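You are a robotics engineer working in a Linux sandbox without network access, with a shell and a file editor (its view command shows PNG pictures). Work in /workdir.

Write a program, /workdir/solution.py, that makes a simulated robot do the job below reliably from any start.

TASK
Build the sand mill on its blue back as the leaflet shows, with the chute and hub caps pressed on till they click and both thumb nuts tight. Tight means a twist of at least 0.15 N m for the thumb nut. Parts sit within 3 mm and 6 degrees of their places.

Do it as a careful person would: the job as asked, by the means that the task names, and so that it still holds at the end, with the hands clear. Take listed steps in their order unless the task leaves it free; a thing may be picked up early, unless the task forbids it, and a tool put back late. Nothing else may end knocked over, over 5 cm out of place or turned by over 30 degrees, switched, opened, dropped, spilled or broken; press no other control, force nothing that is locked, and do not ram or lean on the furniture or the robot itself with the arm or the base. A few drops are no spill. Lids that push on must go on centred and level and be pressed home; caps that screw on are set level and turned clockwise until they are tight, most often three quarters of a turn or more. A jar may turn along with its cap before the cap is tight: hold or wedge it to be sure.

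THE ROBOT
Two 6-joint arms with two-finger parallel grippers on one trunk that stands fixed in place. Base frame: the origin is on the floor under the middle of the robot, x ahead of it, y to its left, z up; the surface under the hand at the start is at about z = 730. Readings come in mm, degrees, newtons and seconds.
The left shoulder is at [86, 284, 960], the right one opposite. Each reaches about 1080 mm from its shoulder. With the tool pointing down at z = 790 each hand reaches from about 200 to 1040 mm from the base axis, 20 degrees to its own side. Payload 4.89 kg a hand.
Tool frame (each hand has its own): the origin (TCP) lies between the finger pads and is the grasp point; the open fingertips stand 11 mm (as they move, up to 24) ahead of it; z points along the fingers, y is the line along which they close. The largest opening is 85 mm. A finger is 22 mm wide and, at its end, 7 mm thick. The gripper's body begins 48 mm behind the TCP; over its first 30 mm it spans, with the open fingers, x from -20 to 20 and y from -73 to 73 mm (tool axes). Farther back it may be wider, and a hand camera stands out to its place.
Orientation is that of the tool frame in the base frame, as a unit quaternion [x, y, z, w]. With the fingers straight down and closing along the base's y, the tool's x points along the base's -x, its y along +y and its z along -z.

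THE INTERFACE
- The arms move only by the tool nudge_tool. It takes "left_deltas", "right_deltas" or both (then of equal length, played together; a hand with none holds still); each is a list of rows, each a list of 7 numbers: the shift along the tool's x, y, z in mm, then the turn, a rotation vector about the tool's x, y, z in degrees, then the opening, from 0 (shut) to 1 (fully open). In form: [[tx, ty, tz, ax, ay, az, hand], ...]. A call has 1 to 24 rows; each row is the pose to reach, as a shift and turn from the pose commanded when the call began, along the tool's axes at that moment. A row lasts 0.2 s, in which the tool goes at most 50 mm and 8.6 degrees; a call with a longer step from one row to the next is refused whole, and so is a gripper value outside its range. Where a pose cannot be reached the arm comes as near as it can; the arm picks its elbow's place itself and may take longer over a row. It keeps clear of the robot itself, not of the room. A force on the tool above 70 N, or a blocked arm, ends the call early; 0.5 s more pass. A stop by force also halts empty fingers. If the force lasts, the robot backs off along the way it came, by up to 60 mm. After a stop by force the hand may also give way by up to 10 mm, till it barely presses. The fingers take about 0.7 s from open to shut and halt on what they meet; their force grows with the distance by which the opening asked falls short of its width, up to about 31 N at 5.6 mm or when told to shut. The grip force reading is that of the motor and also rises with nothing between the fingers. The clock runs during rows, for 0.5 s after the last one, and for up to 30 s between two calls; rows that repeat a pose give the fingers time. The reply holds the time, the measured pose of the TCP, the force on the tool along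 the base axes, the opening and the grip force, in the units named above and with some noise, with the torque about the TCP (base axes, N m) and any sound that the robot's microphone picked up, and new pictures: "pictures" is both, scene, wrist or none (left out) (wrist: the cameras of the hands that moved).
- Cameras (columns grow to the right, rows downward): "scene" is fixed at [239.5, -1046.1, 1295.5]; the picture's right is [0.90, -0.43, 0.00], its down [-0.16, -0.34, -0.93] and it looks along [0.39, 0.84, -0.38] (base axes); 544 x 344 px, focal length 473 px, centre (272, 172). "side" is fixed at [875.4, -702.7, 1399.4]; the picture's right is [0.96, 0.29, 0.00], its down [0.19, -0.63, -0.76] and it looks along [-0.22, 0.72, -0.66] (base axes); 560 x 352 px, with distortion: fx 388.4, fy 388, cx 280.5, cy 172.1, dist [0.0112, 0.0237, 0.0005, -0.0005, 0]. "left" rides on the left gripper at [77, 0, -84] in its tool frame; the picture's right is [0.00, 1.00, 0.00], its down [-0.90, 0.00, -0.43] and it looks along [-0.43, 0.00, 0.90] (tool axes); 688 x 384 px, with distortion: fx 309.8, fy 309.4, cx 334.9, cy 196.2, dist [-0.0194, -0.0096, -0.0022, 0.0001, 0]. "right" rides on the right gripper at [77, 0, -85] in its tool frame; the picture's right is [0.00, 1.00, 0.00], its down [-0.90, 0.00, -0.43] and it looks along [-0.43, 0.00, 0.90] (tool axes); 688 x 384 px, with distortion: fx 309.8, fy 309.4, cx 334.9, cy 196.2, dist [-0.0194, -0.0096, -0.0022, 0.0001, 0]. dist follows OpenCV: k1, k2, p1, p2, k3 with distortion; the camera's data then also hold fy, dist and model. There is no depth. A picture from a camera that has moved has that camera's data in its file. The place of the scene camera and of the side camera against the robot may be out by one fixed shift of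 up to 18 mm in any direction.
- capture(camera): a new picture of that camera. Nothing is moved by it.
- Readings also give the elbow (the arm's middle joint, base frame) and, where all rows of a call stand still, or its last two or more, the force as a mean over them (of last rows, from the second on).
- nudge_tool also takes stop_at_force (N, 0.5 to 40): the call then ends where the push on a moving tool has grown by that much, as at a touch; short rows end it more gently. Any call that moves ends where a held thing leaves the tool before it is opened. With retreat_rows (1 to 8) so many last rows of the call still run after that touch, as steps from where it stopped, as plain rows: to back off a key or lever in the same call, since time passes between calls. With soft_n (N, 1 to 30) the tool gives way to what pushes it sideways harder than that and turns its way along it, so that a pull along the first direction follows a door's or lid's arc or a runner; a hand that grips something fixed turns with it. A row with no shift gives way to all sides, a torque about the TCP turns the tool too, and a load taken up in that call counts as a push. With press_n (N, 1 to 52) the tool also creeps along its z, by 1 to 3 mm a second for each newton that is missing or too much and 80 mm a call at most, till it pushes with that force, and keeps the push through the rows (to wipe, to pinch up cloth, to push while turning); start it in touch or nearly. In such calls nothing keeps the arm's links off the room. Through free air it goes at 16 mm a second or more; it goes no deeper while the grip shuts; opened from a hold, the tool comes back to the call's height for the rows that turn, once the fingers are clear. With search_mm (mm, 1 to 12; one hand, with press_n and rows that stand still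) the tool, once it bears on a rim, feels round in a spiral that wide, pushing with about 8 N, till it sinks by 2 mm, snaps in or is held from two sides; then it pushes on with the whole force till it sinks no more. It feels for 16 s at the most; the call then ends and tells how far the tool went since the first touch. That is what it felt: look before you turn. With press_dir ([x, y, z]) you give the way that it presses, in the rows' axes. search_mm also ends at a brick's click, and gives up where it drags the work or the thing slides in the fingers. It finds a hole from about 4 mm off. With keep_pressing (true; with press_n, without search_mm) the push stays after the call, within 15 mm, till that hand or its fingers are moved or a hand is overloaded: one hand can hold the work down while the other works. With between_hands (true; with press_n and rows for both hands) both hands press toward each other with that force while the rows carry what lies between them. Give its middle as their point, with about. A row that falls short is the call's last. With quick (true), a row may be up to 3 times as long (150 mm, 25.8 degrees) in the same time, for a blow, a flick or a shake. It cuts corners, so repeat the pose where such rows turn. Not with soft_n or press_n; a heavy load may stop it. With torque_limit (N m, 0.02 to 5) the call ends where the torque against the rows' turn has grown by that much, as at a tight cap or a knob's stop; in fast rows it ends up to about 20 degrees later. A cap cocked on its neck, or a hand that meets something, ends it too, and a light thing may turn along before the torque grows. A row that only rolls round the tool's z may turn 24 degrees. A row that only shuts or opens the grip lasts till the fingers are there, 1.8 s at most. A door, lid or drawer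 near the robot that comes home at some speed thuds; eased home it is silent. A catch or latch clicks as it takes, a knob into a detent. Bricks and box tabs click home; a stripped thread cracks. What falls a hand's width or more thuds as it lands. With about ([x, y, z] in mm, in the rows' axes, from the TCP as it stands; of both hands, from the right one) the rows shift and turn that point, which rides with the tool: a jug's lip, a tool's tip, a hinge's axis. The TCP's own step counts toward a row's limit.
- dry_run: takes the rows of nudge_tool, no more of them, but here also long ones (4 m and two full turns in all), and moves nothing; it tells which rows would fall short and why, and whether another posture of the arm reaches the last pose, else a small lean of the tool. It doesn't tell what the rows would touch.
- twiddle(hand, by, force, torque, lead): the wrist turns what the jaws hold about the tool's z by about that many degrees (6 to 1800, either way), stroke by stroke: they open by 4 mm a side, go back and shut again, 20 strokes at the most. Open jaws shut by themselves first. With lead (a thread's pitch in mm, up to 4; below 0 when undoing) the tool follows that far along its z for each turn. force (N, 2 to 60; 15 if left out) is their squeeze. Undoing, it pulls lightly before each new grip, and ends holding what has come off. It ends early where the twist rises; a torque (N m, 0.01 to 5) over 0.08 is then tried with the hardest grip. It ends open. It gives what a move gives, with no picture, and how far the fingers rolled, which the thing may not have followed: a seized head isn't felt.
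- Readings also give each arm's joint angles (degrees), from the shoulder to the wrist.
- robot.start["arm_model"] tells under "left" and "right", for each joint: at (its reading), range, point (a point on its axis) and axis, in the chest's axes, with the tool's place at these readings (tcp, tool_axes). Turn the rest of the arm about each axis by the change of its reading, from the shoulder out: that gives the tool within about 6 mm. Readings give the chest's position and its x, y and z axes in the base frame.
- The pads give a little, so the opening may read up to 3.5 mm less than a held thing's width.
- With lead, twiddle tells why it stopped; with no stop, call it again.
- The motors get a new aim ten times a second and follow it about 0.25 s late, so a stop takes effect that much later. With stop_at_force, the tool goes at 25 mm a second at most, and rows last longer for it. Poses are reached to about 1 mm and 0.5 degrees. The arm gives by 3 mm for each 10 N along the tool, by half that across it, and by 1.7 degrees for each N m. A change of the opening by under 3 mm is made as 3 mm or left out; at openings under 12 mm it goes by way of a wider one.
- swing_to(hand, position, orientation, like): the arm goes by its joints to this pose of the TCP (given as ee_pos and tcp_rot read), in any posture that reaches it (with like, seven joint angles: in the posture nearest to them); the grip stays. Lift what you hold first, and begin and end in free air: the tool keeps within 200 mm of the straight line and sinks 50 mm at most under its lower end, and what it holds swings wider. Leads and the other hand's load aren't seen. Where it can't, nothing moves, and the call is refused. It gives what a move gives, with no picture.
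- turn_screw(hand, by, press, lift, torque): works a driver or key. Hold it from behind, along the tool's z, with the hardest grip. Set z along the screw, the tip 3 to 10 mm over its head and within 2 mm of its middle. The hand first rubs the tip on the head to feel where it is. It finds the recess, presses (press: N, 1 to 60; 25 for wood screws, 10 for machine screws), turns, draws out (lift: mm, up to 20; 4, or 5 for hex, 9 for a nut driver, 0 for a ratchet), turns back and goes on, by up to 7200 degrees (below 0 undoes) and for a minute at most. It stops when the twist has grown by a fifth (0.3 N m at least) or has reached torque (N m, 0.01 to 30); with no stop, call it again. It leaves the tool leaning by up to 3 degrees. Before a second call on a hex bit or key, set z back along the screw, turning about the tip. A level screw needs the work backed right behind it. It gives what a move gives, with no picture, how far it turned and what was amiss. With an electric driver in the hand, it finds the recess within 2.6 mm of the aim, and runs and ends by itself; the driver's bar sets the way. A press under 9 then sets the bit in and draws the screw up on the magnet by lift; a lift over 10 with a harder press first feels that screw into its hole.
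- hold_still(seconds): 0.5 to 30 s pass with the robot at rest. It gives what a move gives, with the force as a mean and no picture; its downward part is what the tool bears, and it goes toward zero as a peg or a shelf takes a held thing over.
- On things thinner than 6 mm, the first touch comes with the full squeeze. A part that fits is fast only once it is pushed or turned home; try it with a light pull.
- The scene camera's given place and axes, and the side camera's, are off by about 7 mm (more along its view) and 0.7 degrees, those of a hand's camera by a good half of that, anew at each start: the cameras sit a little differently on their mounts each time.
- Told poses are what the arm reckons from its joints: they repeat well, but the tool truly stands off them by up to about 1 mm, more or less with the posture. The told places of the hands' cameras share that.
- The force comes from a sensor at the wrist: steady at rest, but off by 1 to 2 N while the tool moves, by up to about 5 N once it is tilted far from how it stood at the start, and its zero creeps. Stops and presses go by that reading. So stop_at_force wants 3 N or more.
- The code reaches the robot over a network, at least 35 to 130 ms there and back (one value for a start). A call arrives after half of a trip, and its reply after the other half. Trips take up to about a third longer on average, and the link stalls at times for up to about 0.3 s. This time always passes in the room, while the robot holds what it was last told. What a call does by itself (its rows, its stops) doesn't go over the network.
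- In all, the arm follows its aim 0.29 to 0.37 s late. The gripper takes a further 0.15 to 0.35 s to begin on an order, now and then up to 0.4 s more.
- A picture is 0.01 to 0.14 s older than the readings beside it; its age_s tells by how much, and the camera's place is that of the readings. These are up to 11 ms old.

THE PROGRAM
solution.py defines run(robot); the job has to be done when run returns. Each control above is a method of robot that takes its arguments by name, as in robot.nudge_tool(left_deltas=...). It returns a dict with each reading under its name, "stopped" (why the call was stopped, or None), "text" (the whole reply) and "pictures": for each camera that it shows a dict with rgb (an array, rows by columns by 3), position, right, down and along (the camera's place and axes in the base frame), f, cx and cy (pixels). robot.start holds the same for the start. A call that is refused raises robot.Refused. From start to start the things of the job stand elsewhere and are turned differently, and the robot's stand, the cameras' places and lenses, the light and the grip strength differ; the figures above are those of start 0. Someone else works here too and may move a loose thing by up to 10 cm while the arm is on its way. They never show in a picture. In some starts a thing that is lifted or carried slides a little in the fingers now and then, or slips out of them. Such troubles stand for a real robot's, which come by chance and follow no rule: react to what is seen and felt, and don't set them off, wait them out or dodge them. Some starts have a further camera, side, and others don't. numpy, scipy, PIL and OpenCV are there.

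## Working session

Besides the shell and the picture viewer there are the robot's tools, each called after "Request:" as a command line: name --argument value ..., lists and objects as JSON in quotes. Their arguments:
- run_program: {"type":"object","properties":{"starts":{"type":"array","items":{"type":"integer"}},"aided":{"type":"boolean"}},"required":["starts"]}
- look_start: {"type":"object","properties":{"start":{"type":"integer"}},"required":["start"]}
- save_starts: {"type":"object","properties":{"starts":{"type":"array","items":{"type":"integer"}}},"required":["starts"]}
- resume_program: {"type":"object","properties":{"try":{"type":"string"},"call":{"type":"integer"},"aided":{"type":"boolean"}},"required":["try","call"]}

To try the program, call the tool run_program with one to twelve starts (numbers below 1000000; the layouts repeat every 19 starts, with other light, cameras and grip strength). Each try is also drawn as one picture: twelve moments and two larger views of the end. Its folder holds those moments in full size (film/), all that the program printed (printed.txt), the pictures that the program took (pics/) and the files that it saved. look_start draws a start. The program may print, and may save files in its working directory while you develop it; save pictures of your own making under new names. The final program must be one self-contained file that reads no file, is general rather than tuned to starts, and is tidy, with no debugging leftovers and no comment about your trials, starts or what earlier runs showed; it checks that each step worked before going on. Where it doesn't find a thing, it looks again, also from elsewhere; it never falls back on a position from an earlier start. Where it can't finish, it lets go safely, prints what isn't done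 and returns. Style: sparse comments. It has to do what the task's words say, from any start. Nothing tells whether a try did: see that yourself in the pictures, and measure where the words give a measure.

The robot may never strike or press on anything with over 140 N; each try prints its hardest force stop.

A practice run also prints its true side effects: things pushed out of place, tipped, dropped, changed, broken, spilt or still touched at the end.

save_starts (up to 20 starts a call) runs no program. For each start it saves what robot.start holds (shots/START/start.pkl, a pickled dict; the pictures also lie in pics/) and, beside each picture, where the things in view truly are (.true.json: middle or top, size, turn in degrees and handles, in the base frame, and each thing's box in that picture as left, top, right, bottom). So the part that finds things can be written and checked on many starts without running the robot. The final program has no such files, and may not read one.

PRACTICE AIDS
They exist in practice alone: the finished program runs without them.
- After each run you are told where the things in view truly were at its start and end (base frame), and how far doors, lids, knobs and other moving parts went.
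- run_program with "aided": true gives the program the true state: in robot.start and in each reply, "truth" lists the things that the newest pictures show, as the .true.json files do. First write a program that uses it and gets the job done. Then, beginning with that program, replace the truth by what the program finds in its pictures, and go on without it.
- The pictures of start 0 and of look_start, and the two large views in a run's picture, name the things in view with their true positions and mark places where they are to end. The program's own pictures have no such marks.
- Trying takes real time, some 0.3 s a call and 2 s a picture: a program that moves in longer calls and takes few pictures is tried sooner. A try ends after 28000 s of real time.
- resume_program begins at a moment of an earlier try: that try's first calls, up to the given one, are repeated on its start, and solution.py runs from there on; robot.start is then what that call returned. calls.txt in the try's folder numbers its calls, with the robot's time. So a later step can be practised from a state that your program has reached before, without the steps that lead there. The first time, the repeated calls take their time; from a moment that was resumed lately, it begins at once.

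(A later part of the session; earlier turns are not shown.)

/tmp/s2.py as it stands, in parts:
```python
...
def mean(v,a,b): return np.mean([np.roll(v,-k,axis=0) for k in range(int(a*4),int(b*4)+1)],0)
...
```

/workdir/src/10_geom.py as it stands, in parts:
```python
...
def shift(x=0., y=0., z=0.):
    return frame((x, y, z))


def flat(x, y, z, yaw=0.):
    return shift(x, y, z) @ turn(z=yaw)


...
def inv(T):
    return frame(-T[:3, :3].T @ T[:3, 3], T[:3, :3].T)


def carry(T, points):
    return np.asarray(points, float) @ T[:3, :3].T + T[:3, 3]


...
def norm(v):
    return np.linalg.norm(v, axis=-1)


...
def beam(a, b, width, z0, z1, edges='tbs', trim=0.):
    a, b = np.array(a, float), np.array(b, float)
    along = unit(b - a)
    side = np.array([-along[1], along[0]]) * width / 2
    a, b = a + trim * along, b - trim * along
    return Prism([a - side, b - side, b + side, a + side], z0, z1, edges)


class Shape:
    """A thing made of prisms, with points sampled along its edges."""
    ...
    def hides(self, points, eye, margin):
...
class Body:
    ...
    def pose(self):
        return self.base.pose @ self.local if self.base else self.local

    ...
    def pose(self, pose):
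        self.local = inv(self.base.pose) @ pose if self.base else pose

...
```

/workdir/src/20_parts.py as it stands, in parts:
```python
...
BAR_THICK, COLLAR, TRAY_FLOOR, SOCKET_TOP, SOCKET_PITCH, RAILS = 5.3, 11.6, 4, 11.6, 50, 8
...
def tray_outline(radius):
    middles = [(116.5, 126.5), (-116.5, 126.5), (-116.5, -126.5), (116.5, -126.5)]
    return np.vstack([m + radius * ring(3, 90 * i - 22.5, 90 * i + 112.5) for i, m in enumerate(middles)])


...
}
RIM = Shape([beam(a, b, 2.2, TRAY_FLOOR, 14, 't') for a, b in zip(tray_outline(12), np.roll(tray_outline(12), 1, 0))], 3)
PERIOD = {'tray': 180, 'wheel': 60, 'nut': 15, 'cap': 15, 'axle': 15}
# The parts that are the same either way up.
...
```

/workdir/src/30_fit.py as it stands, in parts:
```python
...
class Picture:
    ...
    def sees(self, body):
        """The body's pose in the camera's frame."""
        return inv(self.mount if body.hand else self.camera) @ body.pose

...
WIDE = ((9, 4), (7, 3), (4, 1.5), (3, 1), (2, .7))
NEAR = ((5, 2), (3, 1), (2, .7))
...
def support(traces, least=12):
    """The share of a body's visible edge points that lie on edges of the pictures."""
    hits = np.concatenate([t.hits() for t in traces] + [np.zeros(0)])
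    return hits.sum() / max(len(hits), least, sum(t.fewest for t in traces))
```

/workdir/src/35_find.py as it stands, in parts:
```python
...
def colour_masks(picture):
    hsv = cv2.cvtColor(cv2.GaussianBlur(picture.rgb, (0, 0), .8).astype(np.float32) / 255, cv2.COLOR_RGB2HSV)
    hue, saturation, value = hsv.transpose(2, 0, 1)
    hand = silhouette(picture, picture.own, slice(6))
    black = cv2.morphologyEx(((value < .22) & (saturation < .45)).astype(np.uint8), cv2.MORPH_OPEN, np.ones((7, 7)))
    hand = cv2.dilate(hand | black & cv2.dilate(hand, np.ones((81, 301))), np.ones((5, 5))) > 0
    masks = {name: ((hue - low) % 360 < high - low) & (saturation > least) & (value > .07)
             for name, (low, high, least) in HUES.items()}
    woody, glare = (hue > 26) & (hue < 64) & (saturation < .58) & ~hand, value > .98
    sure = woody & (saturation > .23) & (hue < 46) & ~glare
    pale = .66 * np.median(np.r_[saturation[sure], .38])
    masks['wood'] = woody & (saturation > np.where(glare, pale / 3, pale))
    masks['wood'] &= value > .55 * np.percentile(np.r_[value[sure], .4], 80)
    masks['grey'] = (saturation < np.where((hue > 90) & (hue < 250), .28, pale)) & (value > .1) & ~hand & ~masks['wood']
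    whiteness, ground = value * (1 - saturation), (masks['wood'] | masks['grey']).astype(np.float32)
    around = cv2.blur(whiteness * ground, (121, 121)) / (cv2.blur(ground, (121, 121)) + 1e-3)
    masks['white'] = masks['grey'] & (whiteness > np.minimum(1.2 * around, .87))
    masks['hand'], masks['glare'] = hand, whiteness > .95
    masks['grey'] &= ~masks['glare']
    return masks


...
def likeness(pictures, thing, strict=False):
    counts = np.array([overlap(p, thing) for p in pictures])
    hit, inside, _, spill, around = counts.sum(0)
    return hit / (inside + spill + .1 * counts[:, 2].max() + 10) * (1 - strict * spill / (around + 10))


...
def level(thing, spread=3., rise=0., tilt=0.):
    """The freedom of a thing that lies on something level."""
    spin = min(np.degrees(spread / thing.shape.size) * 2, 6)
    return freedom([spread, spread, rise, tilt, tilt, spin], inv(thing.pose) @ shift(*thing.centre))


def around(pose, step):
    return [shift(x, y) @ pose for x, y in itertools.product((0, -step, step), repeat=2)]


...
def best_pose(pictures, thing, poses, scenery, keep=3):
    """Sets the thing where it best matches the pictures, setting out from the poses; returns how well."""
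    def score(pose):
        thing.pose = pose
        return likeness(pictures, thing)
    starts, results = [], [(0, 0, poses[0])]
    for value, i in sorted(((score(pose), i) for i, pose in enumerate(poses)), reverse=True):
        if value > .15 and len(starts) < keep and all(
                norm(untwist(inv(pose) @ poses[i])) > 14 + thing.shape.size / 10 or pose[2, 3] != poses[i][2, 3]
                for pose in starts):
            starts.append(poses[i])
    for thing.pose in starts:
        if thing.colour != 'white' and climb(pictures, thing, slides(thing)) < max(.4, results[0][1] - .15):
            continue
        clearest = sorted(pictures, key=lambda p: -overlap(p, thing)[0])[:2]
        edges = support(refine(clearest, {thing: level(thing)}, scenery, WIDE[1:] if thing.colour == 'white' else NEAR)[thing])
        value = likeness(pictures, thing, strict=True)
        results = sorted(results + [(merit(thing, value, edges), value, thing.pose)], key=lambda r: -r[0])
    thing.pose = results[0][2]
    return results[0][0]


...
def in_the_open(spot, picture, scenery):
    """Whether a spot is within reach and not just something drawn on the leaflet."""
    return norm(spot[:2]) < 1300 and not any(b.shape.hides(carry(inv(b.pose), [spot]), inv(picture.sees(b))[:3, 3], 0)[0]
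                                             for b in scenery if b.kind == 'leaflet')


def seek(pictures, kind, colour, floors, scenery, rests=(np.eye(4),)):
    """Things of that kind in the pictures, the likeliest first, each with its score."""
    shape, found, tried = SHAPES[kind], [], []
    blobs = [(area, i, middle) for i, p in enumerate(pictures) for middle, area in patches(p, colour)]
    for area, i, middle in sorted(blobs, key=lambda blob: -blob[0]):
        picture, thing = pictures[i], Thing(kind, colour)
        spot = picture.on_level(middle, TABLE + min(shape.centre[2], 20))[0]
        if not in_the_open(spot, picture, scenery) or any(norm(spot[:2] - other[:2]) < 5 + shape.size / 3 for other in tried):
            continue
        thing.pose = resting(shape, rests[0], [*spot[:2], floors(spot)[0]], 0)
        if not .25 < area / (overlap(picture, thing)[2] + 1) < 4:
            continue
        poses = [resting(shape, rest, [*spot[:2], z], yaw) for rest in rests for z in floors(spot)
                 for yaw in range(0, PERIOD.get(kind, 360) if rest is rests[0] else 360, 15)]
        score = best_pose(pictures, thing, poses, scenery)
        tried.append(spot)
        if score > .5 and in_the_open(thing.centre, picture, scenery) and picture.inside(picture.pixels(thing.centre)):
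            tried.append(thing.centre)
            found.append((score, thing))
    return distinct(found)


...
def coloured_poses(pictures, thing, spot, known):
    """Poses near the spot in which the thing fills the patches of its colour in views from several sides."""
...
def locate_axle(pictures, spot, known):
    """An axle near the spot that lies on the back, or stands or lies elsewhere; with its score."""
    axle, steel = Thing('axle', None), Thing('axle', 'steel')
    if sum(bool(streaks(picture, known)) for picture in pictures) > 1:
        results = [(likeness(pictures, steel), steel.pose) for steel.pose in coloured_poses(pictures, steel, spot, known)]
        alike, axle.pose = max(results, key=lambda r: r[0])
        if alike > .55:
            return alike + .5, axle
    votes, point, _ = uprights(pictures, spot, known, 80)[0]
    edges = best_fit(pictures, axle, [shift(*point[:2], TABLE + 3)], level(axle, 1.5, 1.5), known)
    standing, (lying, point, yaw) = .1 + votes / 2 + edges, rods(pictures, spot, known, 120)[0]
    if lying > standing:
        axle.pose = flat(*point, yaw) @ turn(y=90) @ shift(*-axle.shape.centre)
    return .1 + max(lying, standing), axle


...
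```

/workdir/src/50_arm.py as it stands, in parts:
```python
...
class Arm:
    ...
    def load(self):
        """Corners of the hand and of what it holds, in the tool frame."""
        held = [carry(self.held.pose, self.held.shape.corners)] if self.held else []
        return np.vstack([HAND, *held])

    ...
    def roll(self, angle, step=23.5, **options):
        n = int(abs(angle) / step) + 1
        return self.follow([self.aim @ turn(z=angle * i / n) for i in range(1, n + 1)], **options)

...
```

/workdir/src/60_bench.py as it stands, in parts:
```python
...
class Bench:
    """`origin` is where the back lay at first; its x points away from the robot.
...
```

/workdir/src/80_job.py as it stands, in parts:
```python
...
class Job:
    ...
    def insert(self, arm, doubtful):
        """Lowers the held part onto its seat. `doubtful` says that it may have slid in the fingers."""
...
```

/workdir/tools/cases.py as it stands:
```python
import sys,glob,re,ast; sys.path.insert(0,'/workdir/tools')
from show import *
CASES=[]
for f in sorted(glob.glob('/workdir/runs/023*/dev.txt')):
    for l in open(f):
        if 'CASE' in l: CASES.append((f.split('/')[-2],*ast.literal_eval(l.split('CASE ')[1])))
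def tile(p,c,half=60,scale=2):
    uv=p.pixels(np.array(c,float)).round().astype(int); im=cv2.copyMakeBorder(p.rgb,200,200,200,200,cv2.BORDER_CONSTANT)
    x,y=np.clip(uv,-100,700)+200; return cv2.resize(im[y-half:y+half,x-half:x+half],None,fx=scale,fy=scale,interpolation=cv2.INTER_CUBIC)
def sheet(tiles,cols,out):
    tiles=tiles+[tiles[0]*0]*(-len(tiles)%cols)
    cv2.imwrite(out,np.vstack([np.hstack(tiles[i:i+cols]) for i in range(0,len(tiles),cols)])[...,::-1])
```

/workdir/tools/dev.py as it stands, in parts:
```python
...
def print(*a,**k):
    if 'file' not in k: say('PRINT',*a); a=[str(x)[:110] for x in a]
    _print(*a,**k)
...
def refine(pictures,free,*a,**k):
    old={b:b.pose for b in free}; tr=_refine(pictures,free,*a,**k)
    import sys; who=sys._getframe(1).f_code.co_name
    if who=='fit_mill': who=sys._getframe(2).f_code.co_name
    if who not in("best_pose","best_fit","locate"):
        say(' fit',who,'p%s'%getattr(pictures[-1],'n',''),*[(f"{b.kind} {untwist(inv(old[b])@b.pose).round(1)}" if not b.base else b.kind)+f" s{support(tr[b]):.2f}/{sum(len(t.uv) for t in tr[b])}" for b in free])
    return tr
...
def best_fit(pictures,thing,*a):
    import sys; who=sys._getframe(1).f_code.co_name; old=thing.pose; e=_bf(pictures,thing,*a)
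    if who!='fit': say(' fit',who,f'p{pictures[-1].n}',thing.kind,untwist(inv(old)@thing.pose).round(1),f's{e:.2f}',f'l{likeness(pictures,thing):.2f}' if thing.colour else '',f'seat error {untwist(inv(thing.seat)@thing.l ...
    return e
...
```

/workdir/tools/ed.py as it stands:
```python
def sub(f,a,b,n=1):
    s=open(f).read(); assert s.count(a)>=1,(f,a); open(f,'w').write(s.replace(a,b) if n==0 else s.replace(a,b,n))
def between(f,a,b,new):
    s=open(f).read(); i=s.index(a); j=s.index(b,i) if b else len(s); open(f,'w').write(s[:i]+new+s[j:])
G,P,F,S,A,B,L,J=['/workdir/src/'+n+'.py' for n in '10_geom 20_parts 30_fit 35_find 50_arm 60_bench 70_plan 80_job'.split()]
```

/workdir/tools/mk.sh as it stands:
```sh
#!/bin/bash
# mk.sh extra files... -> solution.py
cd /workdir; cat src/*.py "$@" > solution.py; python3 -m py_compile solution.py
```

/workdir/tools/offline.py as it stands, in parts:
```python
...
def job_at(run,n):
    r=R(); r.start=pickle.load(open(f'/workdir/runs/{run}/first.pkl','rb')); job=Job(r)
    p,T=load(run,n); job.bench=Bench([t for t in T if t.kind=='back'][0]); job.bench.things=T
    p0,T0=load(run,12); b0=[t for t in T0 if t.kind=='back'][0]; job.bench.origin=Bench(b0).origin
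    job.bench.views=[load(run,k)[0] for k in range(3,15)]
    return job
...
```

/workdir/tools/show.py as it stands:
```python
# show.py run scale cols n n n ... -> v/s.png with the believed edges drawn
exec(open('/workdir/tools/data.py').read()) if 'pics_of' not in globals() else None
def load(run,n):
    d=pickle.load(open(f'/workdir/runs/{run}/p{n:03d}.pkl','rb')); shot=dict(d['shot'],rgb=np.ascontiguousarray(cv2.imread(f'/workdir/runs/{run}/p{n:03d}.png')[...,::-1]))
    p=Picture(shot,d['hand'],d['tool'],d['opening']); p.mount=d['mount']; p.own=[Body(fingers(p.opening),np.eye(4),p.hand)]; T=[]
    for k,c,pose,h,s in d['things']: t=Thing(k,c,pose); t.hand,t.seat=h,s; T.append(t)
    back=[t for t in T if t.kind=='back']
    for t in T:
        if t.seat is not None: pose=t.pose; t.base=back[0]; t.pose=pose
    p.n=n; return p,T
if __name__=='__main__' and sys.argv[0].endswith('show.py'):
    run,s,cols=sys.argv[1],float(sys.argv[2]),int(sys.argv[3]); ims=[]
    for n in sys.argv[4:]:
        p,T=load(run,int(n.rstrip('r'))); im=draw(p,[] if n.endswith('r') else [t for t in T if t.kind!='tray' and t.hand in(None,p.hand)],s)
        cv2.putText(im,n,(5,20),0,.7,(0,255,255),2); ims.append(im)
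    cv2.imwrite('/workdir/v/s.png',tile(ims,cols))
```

```bash
cd /workdir; cat > /tmp/e.py <<'E'
exec(open('tools/ed.py').read())
sub(P,"""RIM = Shape([beam(a, b, 2.2, TRAY_FLOOR, 14, 't') for a, b in zip(tray_outline(12), np.roll(tray_outline(12), 1, 0))], 3)""",
"""RIM = Shape([beam(a, b, 2.2, TRAY_FLOOR, 14, 't')
             for a, b in zip(tray_outline(12), np.roll(tray_outline(12), 1, 0))], 3)""")
F2='src/35_find.py'
sub(F2,"""        edges = support(refine(clearest, {thing: level(thing)}, scenery, WIDE[1:] if thing.colour == 'white' else NEAR)[thing])
""","""        steps = WIDE[1:] if thing.colour == 'white' else NEAR
        edges = support(refine(clearest, {thing: level(thing)}, scenery, steps)[thing])
""")
sub(F2,"""    return norm(spot[:2]) < 1300 and not any(b.shape.hides(carry(inv(b.pose), [spot]), inv(picture.sees(b))[:3, 3], 0)[0]
                                             for b in scenery if b.kind == 'leaflet')
""","""    drawn = any(b.shape.hides(carry(inv(b.pose), [spot]), inv(picture.sees(b))[:3, 3], 0)[0]
                for b in scenery if b.kind == 'leaflet')
    return norm(spot[:2]) < 1300 and not drawn
""")
sub(F2,"""        if not in_the_open(spot, picture, scenery) or any(norm(spot[:2] - other[:2]) < 5 + shape.size / 3 for other in tried):
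""","""        seen_before = any(norm(spot[:2] - other[:2]) < 5 + shape.size / 3 for other in tried)
        if seen_before or not in_the_open(spot, picture, scenery):
""")
sub(F2,"""        results = [(likeness(pictures, steel), steel.pose) for steel.pose in coloured_poses(pictures, steel, spot, known)]
""","""        poses = coloured_poses(pictures, steel, spot, known)
        results = [(likeness(pictures, steel), steel.pose) for steel.pose in poses]
""")
sub(F2,"""    around = cv2.blur(whiteness * ground""","""    nearby = cv2.blur(whiteness * ground""")
sub(F2,"np.minimum(1.2 * around, .87)","np.minimum(1.2 * nearby, .87)")
sub(F2,"hit, inside, _, spill, around = counts","hit, inside, _, spill, halo = counts")
sub(F2,"spill / (around + 10))","spill / (halo + 10))")
E
python3 /tmp/e.py; awk 'length>120{print FILENAME": "FNR": "length}' src/*.py; cat src/60_bench.py
```

```text
# What is known of the table and the things on it.

class Bench:
    """`origin` is where the back lay at first; its x points away from the robot.

    `lost` holds the parts to be looked for, `tried` the places of the fingertips in grips that came to nothing."""

    def __init__(self, back):
        self.back, self.things, self.lost, self.views, self.tried = back, [back], [], [], []
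        self.origin = flat(*back.pose[:3, 3], bearing(back.centre))

    def loose(self, kind, colour=None):
        return [t for t in self.things
                if t.kind == kind and colour in (None, t.colour) and not t.base and not t.hand]

    def supply(self, kind, colour):
        return self.loose(kind, colour) + self.loose('stand') * (kind == 'axle')

    def built(self, kind):
        return [t for t in self.things if t.kind == kind and t.base]

    @property
    def movable(self):
        return [t for t in self.things if t.kind in HOLDS and t is not self.back and not t.base and not t.hand]

    @property
    def scenery(self):
        return [t for t in self.things if t.kind not in ('tray', 'rails')]

    def floor(self, point):
        for thing in [self.back] + self.loose('tray'):
            if thing.shape.solids[0].gap(at_height(carry(inv(thing.pose), [point])[:, :2], 2))[0] < 0:
                return TABLE + (PLATE if thing is self.back else TRAY_FLOOR)
        return TABLE

    def floors(self, kind, point):
        """The heights at which a part may lie there; the cross bar has rails on its tray."""
        floor = self.floor(point)
        return [floor + RAILS] * (kind == 'bar' and floor == TABLE + TRAY_FLOOR) + [floor]

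    def seat(self, part, seat):
        part.base, part.local, part.seat = self.back, seat, seat
        self.things += [part] * (part not in self.things)
        self.lost = [t for t in self.lost if t is not part]

    def fit_mill(self, pictures, free, steps=NEAR):
        """Fits the back together with the parts on it; returns the traces."""
        for part in self.things:
            if part.base:
                part.local = part.seat
                if part.kind in PLAY and part not in free:
                    free = {**free, part: freedom(PLAY[part.kind], shift(POSTS[0][0] * (part.kind == 'bar')))}
        traces = refine(pictures, free, self.scenery, steps)
        traces['mill'] = [t for body in free for t in traces[body] if not body.hand]
        return traces

    def fit_mount(self, pictures, poses):
        """Fits the back and the camera's place on the hand to several views; returns the worst view's support."""
        tools, told = [p.tool for p in pictures], pictures[0].mount

        def fit(mount, pose):
            self.back.pose = pose
            for picture, tool in zip(pictures, tools):
                picture.tool, picture.mount = tool, mount
            traces = refine(pictures, {self.back: level(self.back, 5)}, self.scenery, ((16, 8), (12, 6)) + WIDE,
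                            mount=freedom([4, 4, 10, .5, .5, .5]))[self.back]
            return [support([trace]) for trace in traces], pictures[0].mount, self.back.pose
        results = [fit(told @ shift(z=depth), pose) for depth in (0, 11, -11) for pose in poses]
        return min(fit(*max(results, key=lambda r: sum(r[0]))[1:])[0], default=0)

    def skins(self, skip=None):
        return np.vstack([carry(t.pose, t.shape.skin) for t in self.things if t is not skip and not t.hand])

    def room(self, tool, opening, skins):
        """How far the hand at that pose stays from the things and, counted threefold, from the floor."""
        hand = whole_hand(opening)
        points = carry(inv(tool), skins)
        points = points[((points > hand.low - 10) & (points < hand.high + 10)).all(1)]
        corners = carry(tool, hand.corners)
        lowest = corners[corners[:, 2].argmin()]
        return min(hand.gap(points).min(initial=10), 3 * (lowest[2] - self.floor(lowest)))

    def tray_place(self, side):
        """Where the tray on that side lies, ahead and aside."""
        places = [carry(inv(self.origin), tray.centre)[:2] for tray in self.loose('tray')]
        return next((place for place in places if place[1] * side > 0), (0, 290 * side))

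    def within(self, points, outward):
        """Whether the points lie no farther than that to the outside of the trays' middles."""
        aside = carry(inv(self.origin), points)[..., 1]
        return self.tray_place(-1)[1] - outward < aside.min() and aside.max() < self.tray_place(1)[1] + outward

    def leaflet_gap(self, points):
        behind = box(0, 200, -210, 210, 0, 297)
        return min([behind.gap(carry(inv(t.pose), points)).min() for t in self.loose('leaflet')] + [np.inf])

    def admits(self, arm, tool):
        """Whether the arm's wrist stays over the place of work, and clear of the table and what is on it."""
        balls = arm.bulk(tool)
        balls = balls[(balls[:, 3] > 0) & (abs(norm(balls[:, :3] - tool[:3, 3]) - 265) < 65), :3]
        ahead, _, height = carry(inv(self.origin), balls).T
        if (not self.within(balls, 325 - LINK) or ahead.max() + LINK > 300 or height.min() < LINK + 15
                or self.leaflet_gap(balls) < LINK + 10):
            return False
        return all(t.shape.gap(carry(inv(t.pose), balls)).min() > LINK + 5 for t in self.things if not t.hand
                   and height.min() < LINK + 70 and norm(balls - t.centre).min() < LINK + t.shape.size + 5)

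    def missing(self):
        """The kinds and colours of parts that are neither built in nor known to lie somewhere."""
        known = [('axle' if t.kind == 'stand' else t.kind, t.colour) for t in self.things]
        wanted = [step[:2] for step in STEPS]
        return [part for part in dict.fromkeys(wanted) if known.count(part) < wanted.count(part)]

    def forget(self, thing):
        self.things = [t for t in self.things if t is not thing]

    def unpack(self, stand):
        """Tells a stand apart into its socket and its axle, and returns the axle."""
        self.forget(stand)
        self.things += [Thing('socket', None, stand.pose), Thing('axle', None, stand.pose)]
        return self.things[-1]

    def lose(self, thing):
        """Forgets a thing; a part is noted, to be looked for where it was last."""
        self.forget(thing)
        if thing.kind != 'tray':
            self.lost.append(Thing('axle', None, thing.pose) if thing.kind == 'stand' else thing)

    def judge(self, part):
        """Works out how a part that was found again rests, and sets it flat on its floor if it nearly is."""
        kind, floors = part.kind, self.floors(part.kind, part.centre)
        if kind in FLIPS and part.pose[2, 2] < 0:
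            part.pose = part.pose @ FLIPS[kind]
        if PERIOD.get(kind) == 15:
            part.pose = part.pose @ turn(z=bearing(part.pose[2]))
        floor = min(floors, key=lambda floor: abs(floor - part.pose[2, 3]))
        part.tumbled = bool(tilt_of(part.pose) > 3.5 or abs(part.pose[2, 3] - floor) > 3)
        part.perched = part.tumbled and kind != 'bar'
        if not part.tumbled:
            part.pose = resting(part.shape, np.eye(4), [*part.centre[:2], floor], yaw_of(part.pose))
        elif kind == 'axle':
            ends, gap = carry(part.pose, [(0, 0, 0), part.shape.high * UP]), part.centre[2] - floor - 3
            part.perched = abs(gap) > 3.5 or tilt_of(part.pose) < 83.5 or max(map(self.floor, ends)) > floor
            lying = resting(part.shape, turn(y=90), [*part.centre[:2], floor], bearing(part.pose[:2, 2]))
            part.pose = shift(z=-min(gap, 0)) @ part.pose if part.perched else lying

    def add(self, found, least, most):
        for score, thing in found:
            same = [t for t in self.things if (t.kind, t.colour) == (thing.kind, thing.colour)]
            taken = any(norm(t.centre - thing.centre) < .75 * max(t.shape.size, thing.shape.size)
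                        for t in self.things if t.colour == thing.colour and not t.hand)
            if score > least and len(same) < most and not taken:
                self.things.append(thing)

    def in_view(self, picture, thing):
        eye, points = picture.camera[:3, 3], carry(thing.pose, thing.shape.skin[::5])
        clear = picture.inside(picture.pixels(points))
        if clear.mean() < .7 or norm(thing.centre - eye) > 400 + thing.shape.size:
            return False
        for other in self.scenery:
            if other is not thing and not other.hand and thing.kind != 'tray':
                clear &= ~other.shape.hides(carry(inv(other.pose), points), carry(inv(other.pose), eye), 0)
        _, shown, whole, _, _ = overlap(picture, thing)
        return clear.mean() > .7 and shown > .5 * whole > 60

    def check(self, pictures):
        """Follows loose things that have shifted a little, and forgets those that are gone."""
        for thing in list(self.things):
            if not thing.colour or thing.base or thing.hand or thing.kind in ('back', 'leaflet'):
                continue
            showing, before = [p for p in pictures if self.in_view(p, thing)], thing.pose
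            if not showing or likeness(showing, thing) > (.8 if thing.kind == 'tray' else .55):
                continue
            if best_pose(showing, thing, [before], self.scenery) < SURE:
                edges = best_fit(showing, thing, [before], level(thing), self.scenery)
                thing.pose = before
                if likeness(showing, thing) < (.6 if thing.kind == 'tray' else .2) and edges < .65:
                    self.lose(thing)
            if thing.kind == 'tray' and (thing not in self.things or norm(before - thing.pose)[:2].max() > 6):
                for fitting in self.loose('stand') + self.loose('socket') + self.loose('rails'):
                    if norm(fitting.pose[:2, 3] - before[:2, 3]) < thing.shape.size:
                        self.forget(fitting)

    def shows(self, picture, part):
        """Fits a loose part to a close picture; returns whether it is there."""
        if part.kind == 'stand':
            best_fit([picture], part, around(part.pose, 3), level(part, 1.5), self.scenery)
            trace = Trace(picture, part, self.scenery + picture.own, 2)
            upper = trace.points[:, 2] > SOCKET_TOP + 1
            socket, axle = (trace.hits()[among].sum() / max(among.sum(), 12) for among in (~upper, upper))
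            if socket > .6 and axle < .3:
                self.things.append(Thing('socket', None, part.pose))
            return socket + axle > 1.1 and axle >= .3
        if part.kind == 'axle':
            return best_fit([picture], part, [part.pose], level(part, .6), self.scenery) > .4
        free = level(part, 3, *((1, 2) if part.kind == 'bar' else (0, 0)))
        edges = best_fit([picture], part, [part.pose], free, self.scenery, WIDE[1:])
        if edges < .8:
            edges = best_fit([picture], part, around(part.pose, 1.5), free, self.scenery, NEAR[1:])
        return edges > .75 or edges > .45 and merit(part, likeness([picture], part), edges) > SURE - .1

    def trace_rim(self, picture, part):
        """Brings the pose of a tray up to date where its rim runs close by the part."""
        for tray in self.loose('tray'):
            if norm(carry(tray.pose, tray.shape.skin) - part.centre).min() < part.shape.size + 25:
                rim = Body(RIM, tray.pose)
                if best_fit([picture], rim, around(tray.pose, 2.5), level(rim), self.scenery) > .7:
                    tray.pose = rim.pose

    def take_stock(self, pictures):
        if not pictures:
            return
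        self.check(pictures)
        middle = self.origin[:3, 3]
        if not self.loose('leaflet') and pictures[0] in self.views:
            leaflet = Thing('leaflet', 'grey')
            poses = [self.origin @ flat(far, aside, 0, yaw) @ turn(y=27) for far in range(90, 300, 18)
                     for aside in range(-150, 151, 50) for yaw in range(-32, 33, 8)]
            self.add([(best_pose(self.views, leaflet, poses, [self.back]), leaflet)], .9, 1)
        if len(self.loose('tray')) < 2:
            self.add(seek_pale(pictures, 'tray', 'grey', lambda point: [TABLE], self.scenery, middle), 1, 2)
        for kind, colour in self.missing():
            count = [step[:2] for step in STEPS].count((kind, colour))
            known = pictures, kind, colour, functools.partial(self.floors, kind), self.scenery
            if colour and not any((t.kind, t.colour) == (kind, colour) for t in self.lost):
                self.add(seek_pale(*known, middle) if kind == 'bar' else seek(*known), SURE, count)
            for tray in self.loose('tray') * (kind == 'axle'):
                stands = count - sum(t.kind == kind for t in self.things)
                self.add(seek_stands(pictures, tray, self.scenery), .125, stands)
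        for bar in self.loose('bar'):
            if not (self.loose('rails') or bar.tumbled) and bar.pose[2, 3] > TABLE + TRAY_FLOOR + RAILS / 2:
                self.things.append(Thing('rails', None, flat(*bar.pose[:2, 3], TABLE + TRAY_FLOOR, yaw_of(bar.pose))))

    def open_ground(self, cell=5):
        """A function that tells how far points on the table are from its edge, and from the nearest tray."""
        corner = self.back.pose[:2, 3] - 450
        xy = corner + cell * np.stack(np.meshgrid(*[np.arange(900 // cell)] * 2, indexing='ij'), -1)
        points = at_height(xy.reshape(-1, 2), TABLE)
        wood, other = np.zeros((2, *xy.shape[:2]))
        for picture in self.views:
            seen = carry(inv(picture.camera), points).reshape(*xy.shape[:2], 3)
            uv = picture.project(seen)
            valid = picture.inside(uv) & (seen[..., 2] > 50)
            shown, open_view = (picture.sample(m.astype(np.float32), uv) * valid for m in colours(picture, 'wood'))
            wood, other = wood + shown, other + open_view - shown
        table, taken = (wood > .5) & (wood > 2 * other), np.zeros(wood.shape, bool)
        for thing in self.things:
            if not thing.hand and not thing.base and thing.kind != 'leaflet':
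                low, high = thing.shape.low, thing.shape.high
                local = carry(inv(thing.pose), at_height(points[:, :2], thing.centre[2]))
                gap = (abs(local - (low + high) / 2) - (high - low) / 2).max(1).reshape(wood.shape)
                table |= gap < 12
                taken |= (gap < cell / 2) & (thing.kind == 'tray')
        table = cv2.morphologyEx(table.astype(np.uint8), cv2.MORPH_CLOSE, np.ones((5, 5)))
        fields = np.stack([cell * cv2.distanceTransform(m.astype(np.uint8), cv2.DIST_L2, 5) for m in (table, ~taken)])

        def gaps(points):
            index = np.clip(np.round((points[..., :2] - corner) / cell).astype(int), 0, len(table) - 1)
            return fields[:, index[..., 0], index[..., 1]]
        return gaps
```

```bash
cd /workdir; sed -n 1,40p runs/035_start1001/dev.txt | cut -c1-700 | grep -n 'new\|missing\|survey\|shows'
```

```text
2:[2 t0 r3] survey ((-45 -290 330) (0 -120 380) (0 120 380) (-25 290 330))
27:[30 t55 r120]   new leaflet[1068.9   22.4  730.    -2.5] tray[ 866.5 -314.2  730.    89.8] tray[884.  263.1 730.   86.1] stand[795.5 245.1 734.   86.1] stand[796.9 295.1 734.   86.1] stand[798.4 345.2 734.   86.1] wheel[959.2 198.  734.   32.3] wheel[955.2 288.7 734.   40.3] wheel[863.9 261.6 734.   22. ] hopper[ 923.5 -473.   730.  -169.1] foot[ 882.5 -360.4  734.   -89.7] bar[ 877.2 -251.1  742.   -89.8] nut[ 770.  -387.   734.    12.9] nut[ 769.7 -326.8  734.     0. ] cap[808.2 373.5 734.   10.2] cap[894.5 144.9 734.    7.2] cap[795.5 186.3 734.  -18. ] rails[ 877.2 -251.1  734.   -89.8]
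28:[30 t55 r120]   missing [('chute', 'pink')]
29:[30 t55 r120] survey ((-124.20 324.36 320) (-84.20 124.36 380))
30:[34 t74 r136]   missing [('chute', 'pink')]
31:[34 t74 r136] survey ((-121.06 -313.17 320) (-81.06 -113.17 380))
32:[39 t83 r147]   new chute[ 823.5 -393.8  734.   -89.9]
37:[41 t87 r154]    fit shows p21 back [ 0.3 -0.2  0.   0.   0.   0.1] s0.86 l0.89 
```

```bash
cd /workdir; cat tools/offline.py; cat > /tmp/t.py <<'E'
exec(open('/workdir/tools/offline.py').read())
import time
for step in (None,6,7):
    job,pic=None,None
    r=job_at('035_start1001',30)
    print(type(r)); break
E
python3 /tmp/t.py
```

```text
import sys,time; sys.path.insert(0,'/workdir/tools')
from cases import *
class R: pass
def job_at(run,n):
    r=R(); r.start=pickle.load(open(f'/workdir/runs/{run}/first.pkl','rb')); job=Job(r)
    p,T=load(run,n); job.bench=Bench([t for t in T if t.kind=='back'][0]); job.bench.things=T
    p0,T0=load(run,12); b0=[t for t in T0 if t.kind=='back'][0]; job.bench.origin=Bench(b0).origin
    job.bench.views=[load(run,k)[0] for k in range(3,15)]
    return job
def desc(c):
    arm,part,(tool,grip,hold,goal)=c
    return f"{arm.hand[0]} w{hold.width} lean {tilt_of(tool@DOWN):.0f}>{tilt_of(goal@grip@DOWN):.0f} to tilt {tilt_of(goal):.0f}"
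def solve(job,part):
    b=job.bench; out=[]; seat=[s for k,c,s in STEPS if k==part.kind][len(b.built(part.kind))]
    def put(thing,goals):
        c=goals and job.choose([thing],goals)
        if c:
            out.append(('' if thing is part else 'NB '+thing.kind+' ')+desc(c)); g=c[2][3]; f=b.floor(carry(g,thing.shape.centre)); r=np.eye(4) if tilt_of(g)<40 else turn(x=90) if thing.kind=='foot' else frame(R=g[:3,:3]); thing.pose=resting(thing.shape,r,[*carry(g,thing.shape.centre)[:2],f],0); b.judge(thing)
        return bool(c)
    job.put_aside=put
    for _ in range(4):
        if not part.tumbled: return out+['ok']
        c=not part.perched and job.choose([part],spun(b.back.pose@seat,part.kind))
        if c: return out+['SEAT '+desc(c)]
        try: job.make_way(part,b.back.pose@seat)
        except Trouble: return out+['FAIL']
    return out+['LOOP']
if __name__=='__main__':
    loc=pickle.load(open('/tmp/loc.pkl','rb'))
    for i in map(int,sys.argv[1:]):
        run,kind,col,n0,n1,spot,tr=CASES[i]; job=job_at(run,n0)
        if i in loc: part=Thing(kind,col,loc[i])
        else: part=locate([load(run,n)[0] for n in range(n0+1,n1+1)],kind,col,np.array(tr['centre']),job.bench.scenery)[1]
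        job.bench.judge(part); job.bench.things.append(part); t=time.time()
        if part.tumbled: print(i,kind,f'tilt {tilt_of(part.pose):.0f}',solve(job,part),f'{time.time()-t:.0f}s',flush=True)
<class 'show.Job'>
```

```bash
cd /workdir; cat > /tmp/t.py <<'E'
import sys; sys.path.insert(0,'/workdir/tools')
from offline import *
import re,glob
# stand refit: first look at stands of many runs, from deliberately wrong starts
cases=[]
for d in sorted(glob.glob('/workdir/runs/035_*')):
    run=d.split('/')[-1]
    for m in re.finditer(r'fit shows p(\d+) stand',open(d+'/dev.txt').read()): cases.append((run,int(m.group(1))))
rng=np.random.default_rng(0); res={0:[],1:[]}; tt={0:0,1:0}
for run,n in cases[::2]:
    p,T=load(run,n); b=Bench([t for t in T if t.kind=='back'][0]); b.things=T
    st=min([t for t in T if t.kind=='stand'],key=lambda t:norm(t.pose[:2,3]-p.tool[:2,3]))
    if (run,n)==('035_start1001',30): st.pose=flat(789.2,243,734,86)
    best_fit([p],st,around(st.pose,3),level(st,1.5),b.scenery); true=st.pose
    for r in (0,5,7,9):
        a=rng.uniform(0,6.28); p0=shift(r*np.cos(a),r*np.sin(a))@true
        for k,poses in enumerate((around(p0,3),around(p0,3)+around(p0,7)[1:])):
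            t=time.time(); best_fit([p],st,poses,level(st,1.5),b.scenery); tt[k]+=time.time()-t
            res[k].append((r,norm((st.pose-true)[:2,3])<1))
for k in res:
    a=np.array(res[k]); print(k,[f'{r}:{a[a[:,0]==r,1].mean():.2f}' for r in (0,5,7,9)],len(a),tt[k]/len(a))
E
python3 /tmp/t.py
```

```text
0 ['0:1.00', '5:1.00', '7:0.12', '9:0.00'] 96 0.11764402439196904
1 ['0:1.00', '5:1.00', '7:0.75', '9:0.67'] 96 0.2223821977774302
```

```bash
cd /workdir; cat > /tmp/e.py <<'E'
exec(open('tools/ed.py').read())
F2='src/35_find.py'
sub(F2,"""def around(pose, step):
    return [shift(x, y) @ pose for x, y in itertools.product((0, -step, step), repeat=2)]
""","""def around(pose, *steps):
    return [shift(x, y) @ pose for x, y in itertools.product((0, *steps, *-np.array(steps)), repeat=2)]
""")
sub(B,"best_fit([picture], part, around(part.pose, 3), level(part, 1.5), self.scenery)","best_fit([picture], part, around(part.pose, 3.5, 7.5), level(part, 1.5), self.scenery)")
E
python3 /tmp/e.py; tools/mk.sh tools/dev.py; sed -i 's/around(p0,3)+around(p0,7)\[1:\]/around(p0,3.5,7.5)/' /tmp/t.py; head -20 tools/cases.py tools/show.py | grep -n 'exec\|src\|import'; python3 /tmp/t.py
```

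```text
2:import sys,glob,re,ast; sys.path.insert(0,'/workdir/tools')
3:from show import *
17:exec(open('/workdir/tools/data.py').read()) if 'pics_of' not in globals() else None
0 ['0:1.00', '5:1.00', '7:0.12', '9:0.00'] 96 0.11600150913000107
1 ['0:1.00', '5:1.00', '7:1.00', '9:1.00'] 96 0.3219607174396515
```

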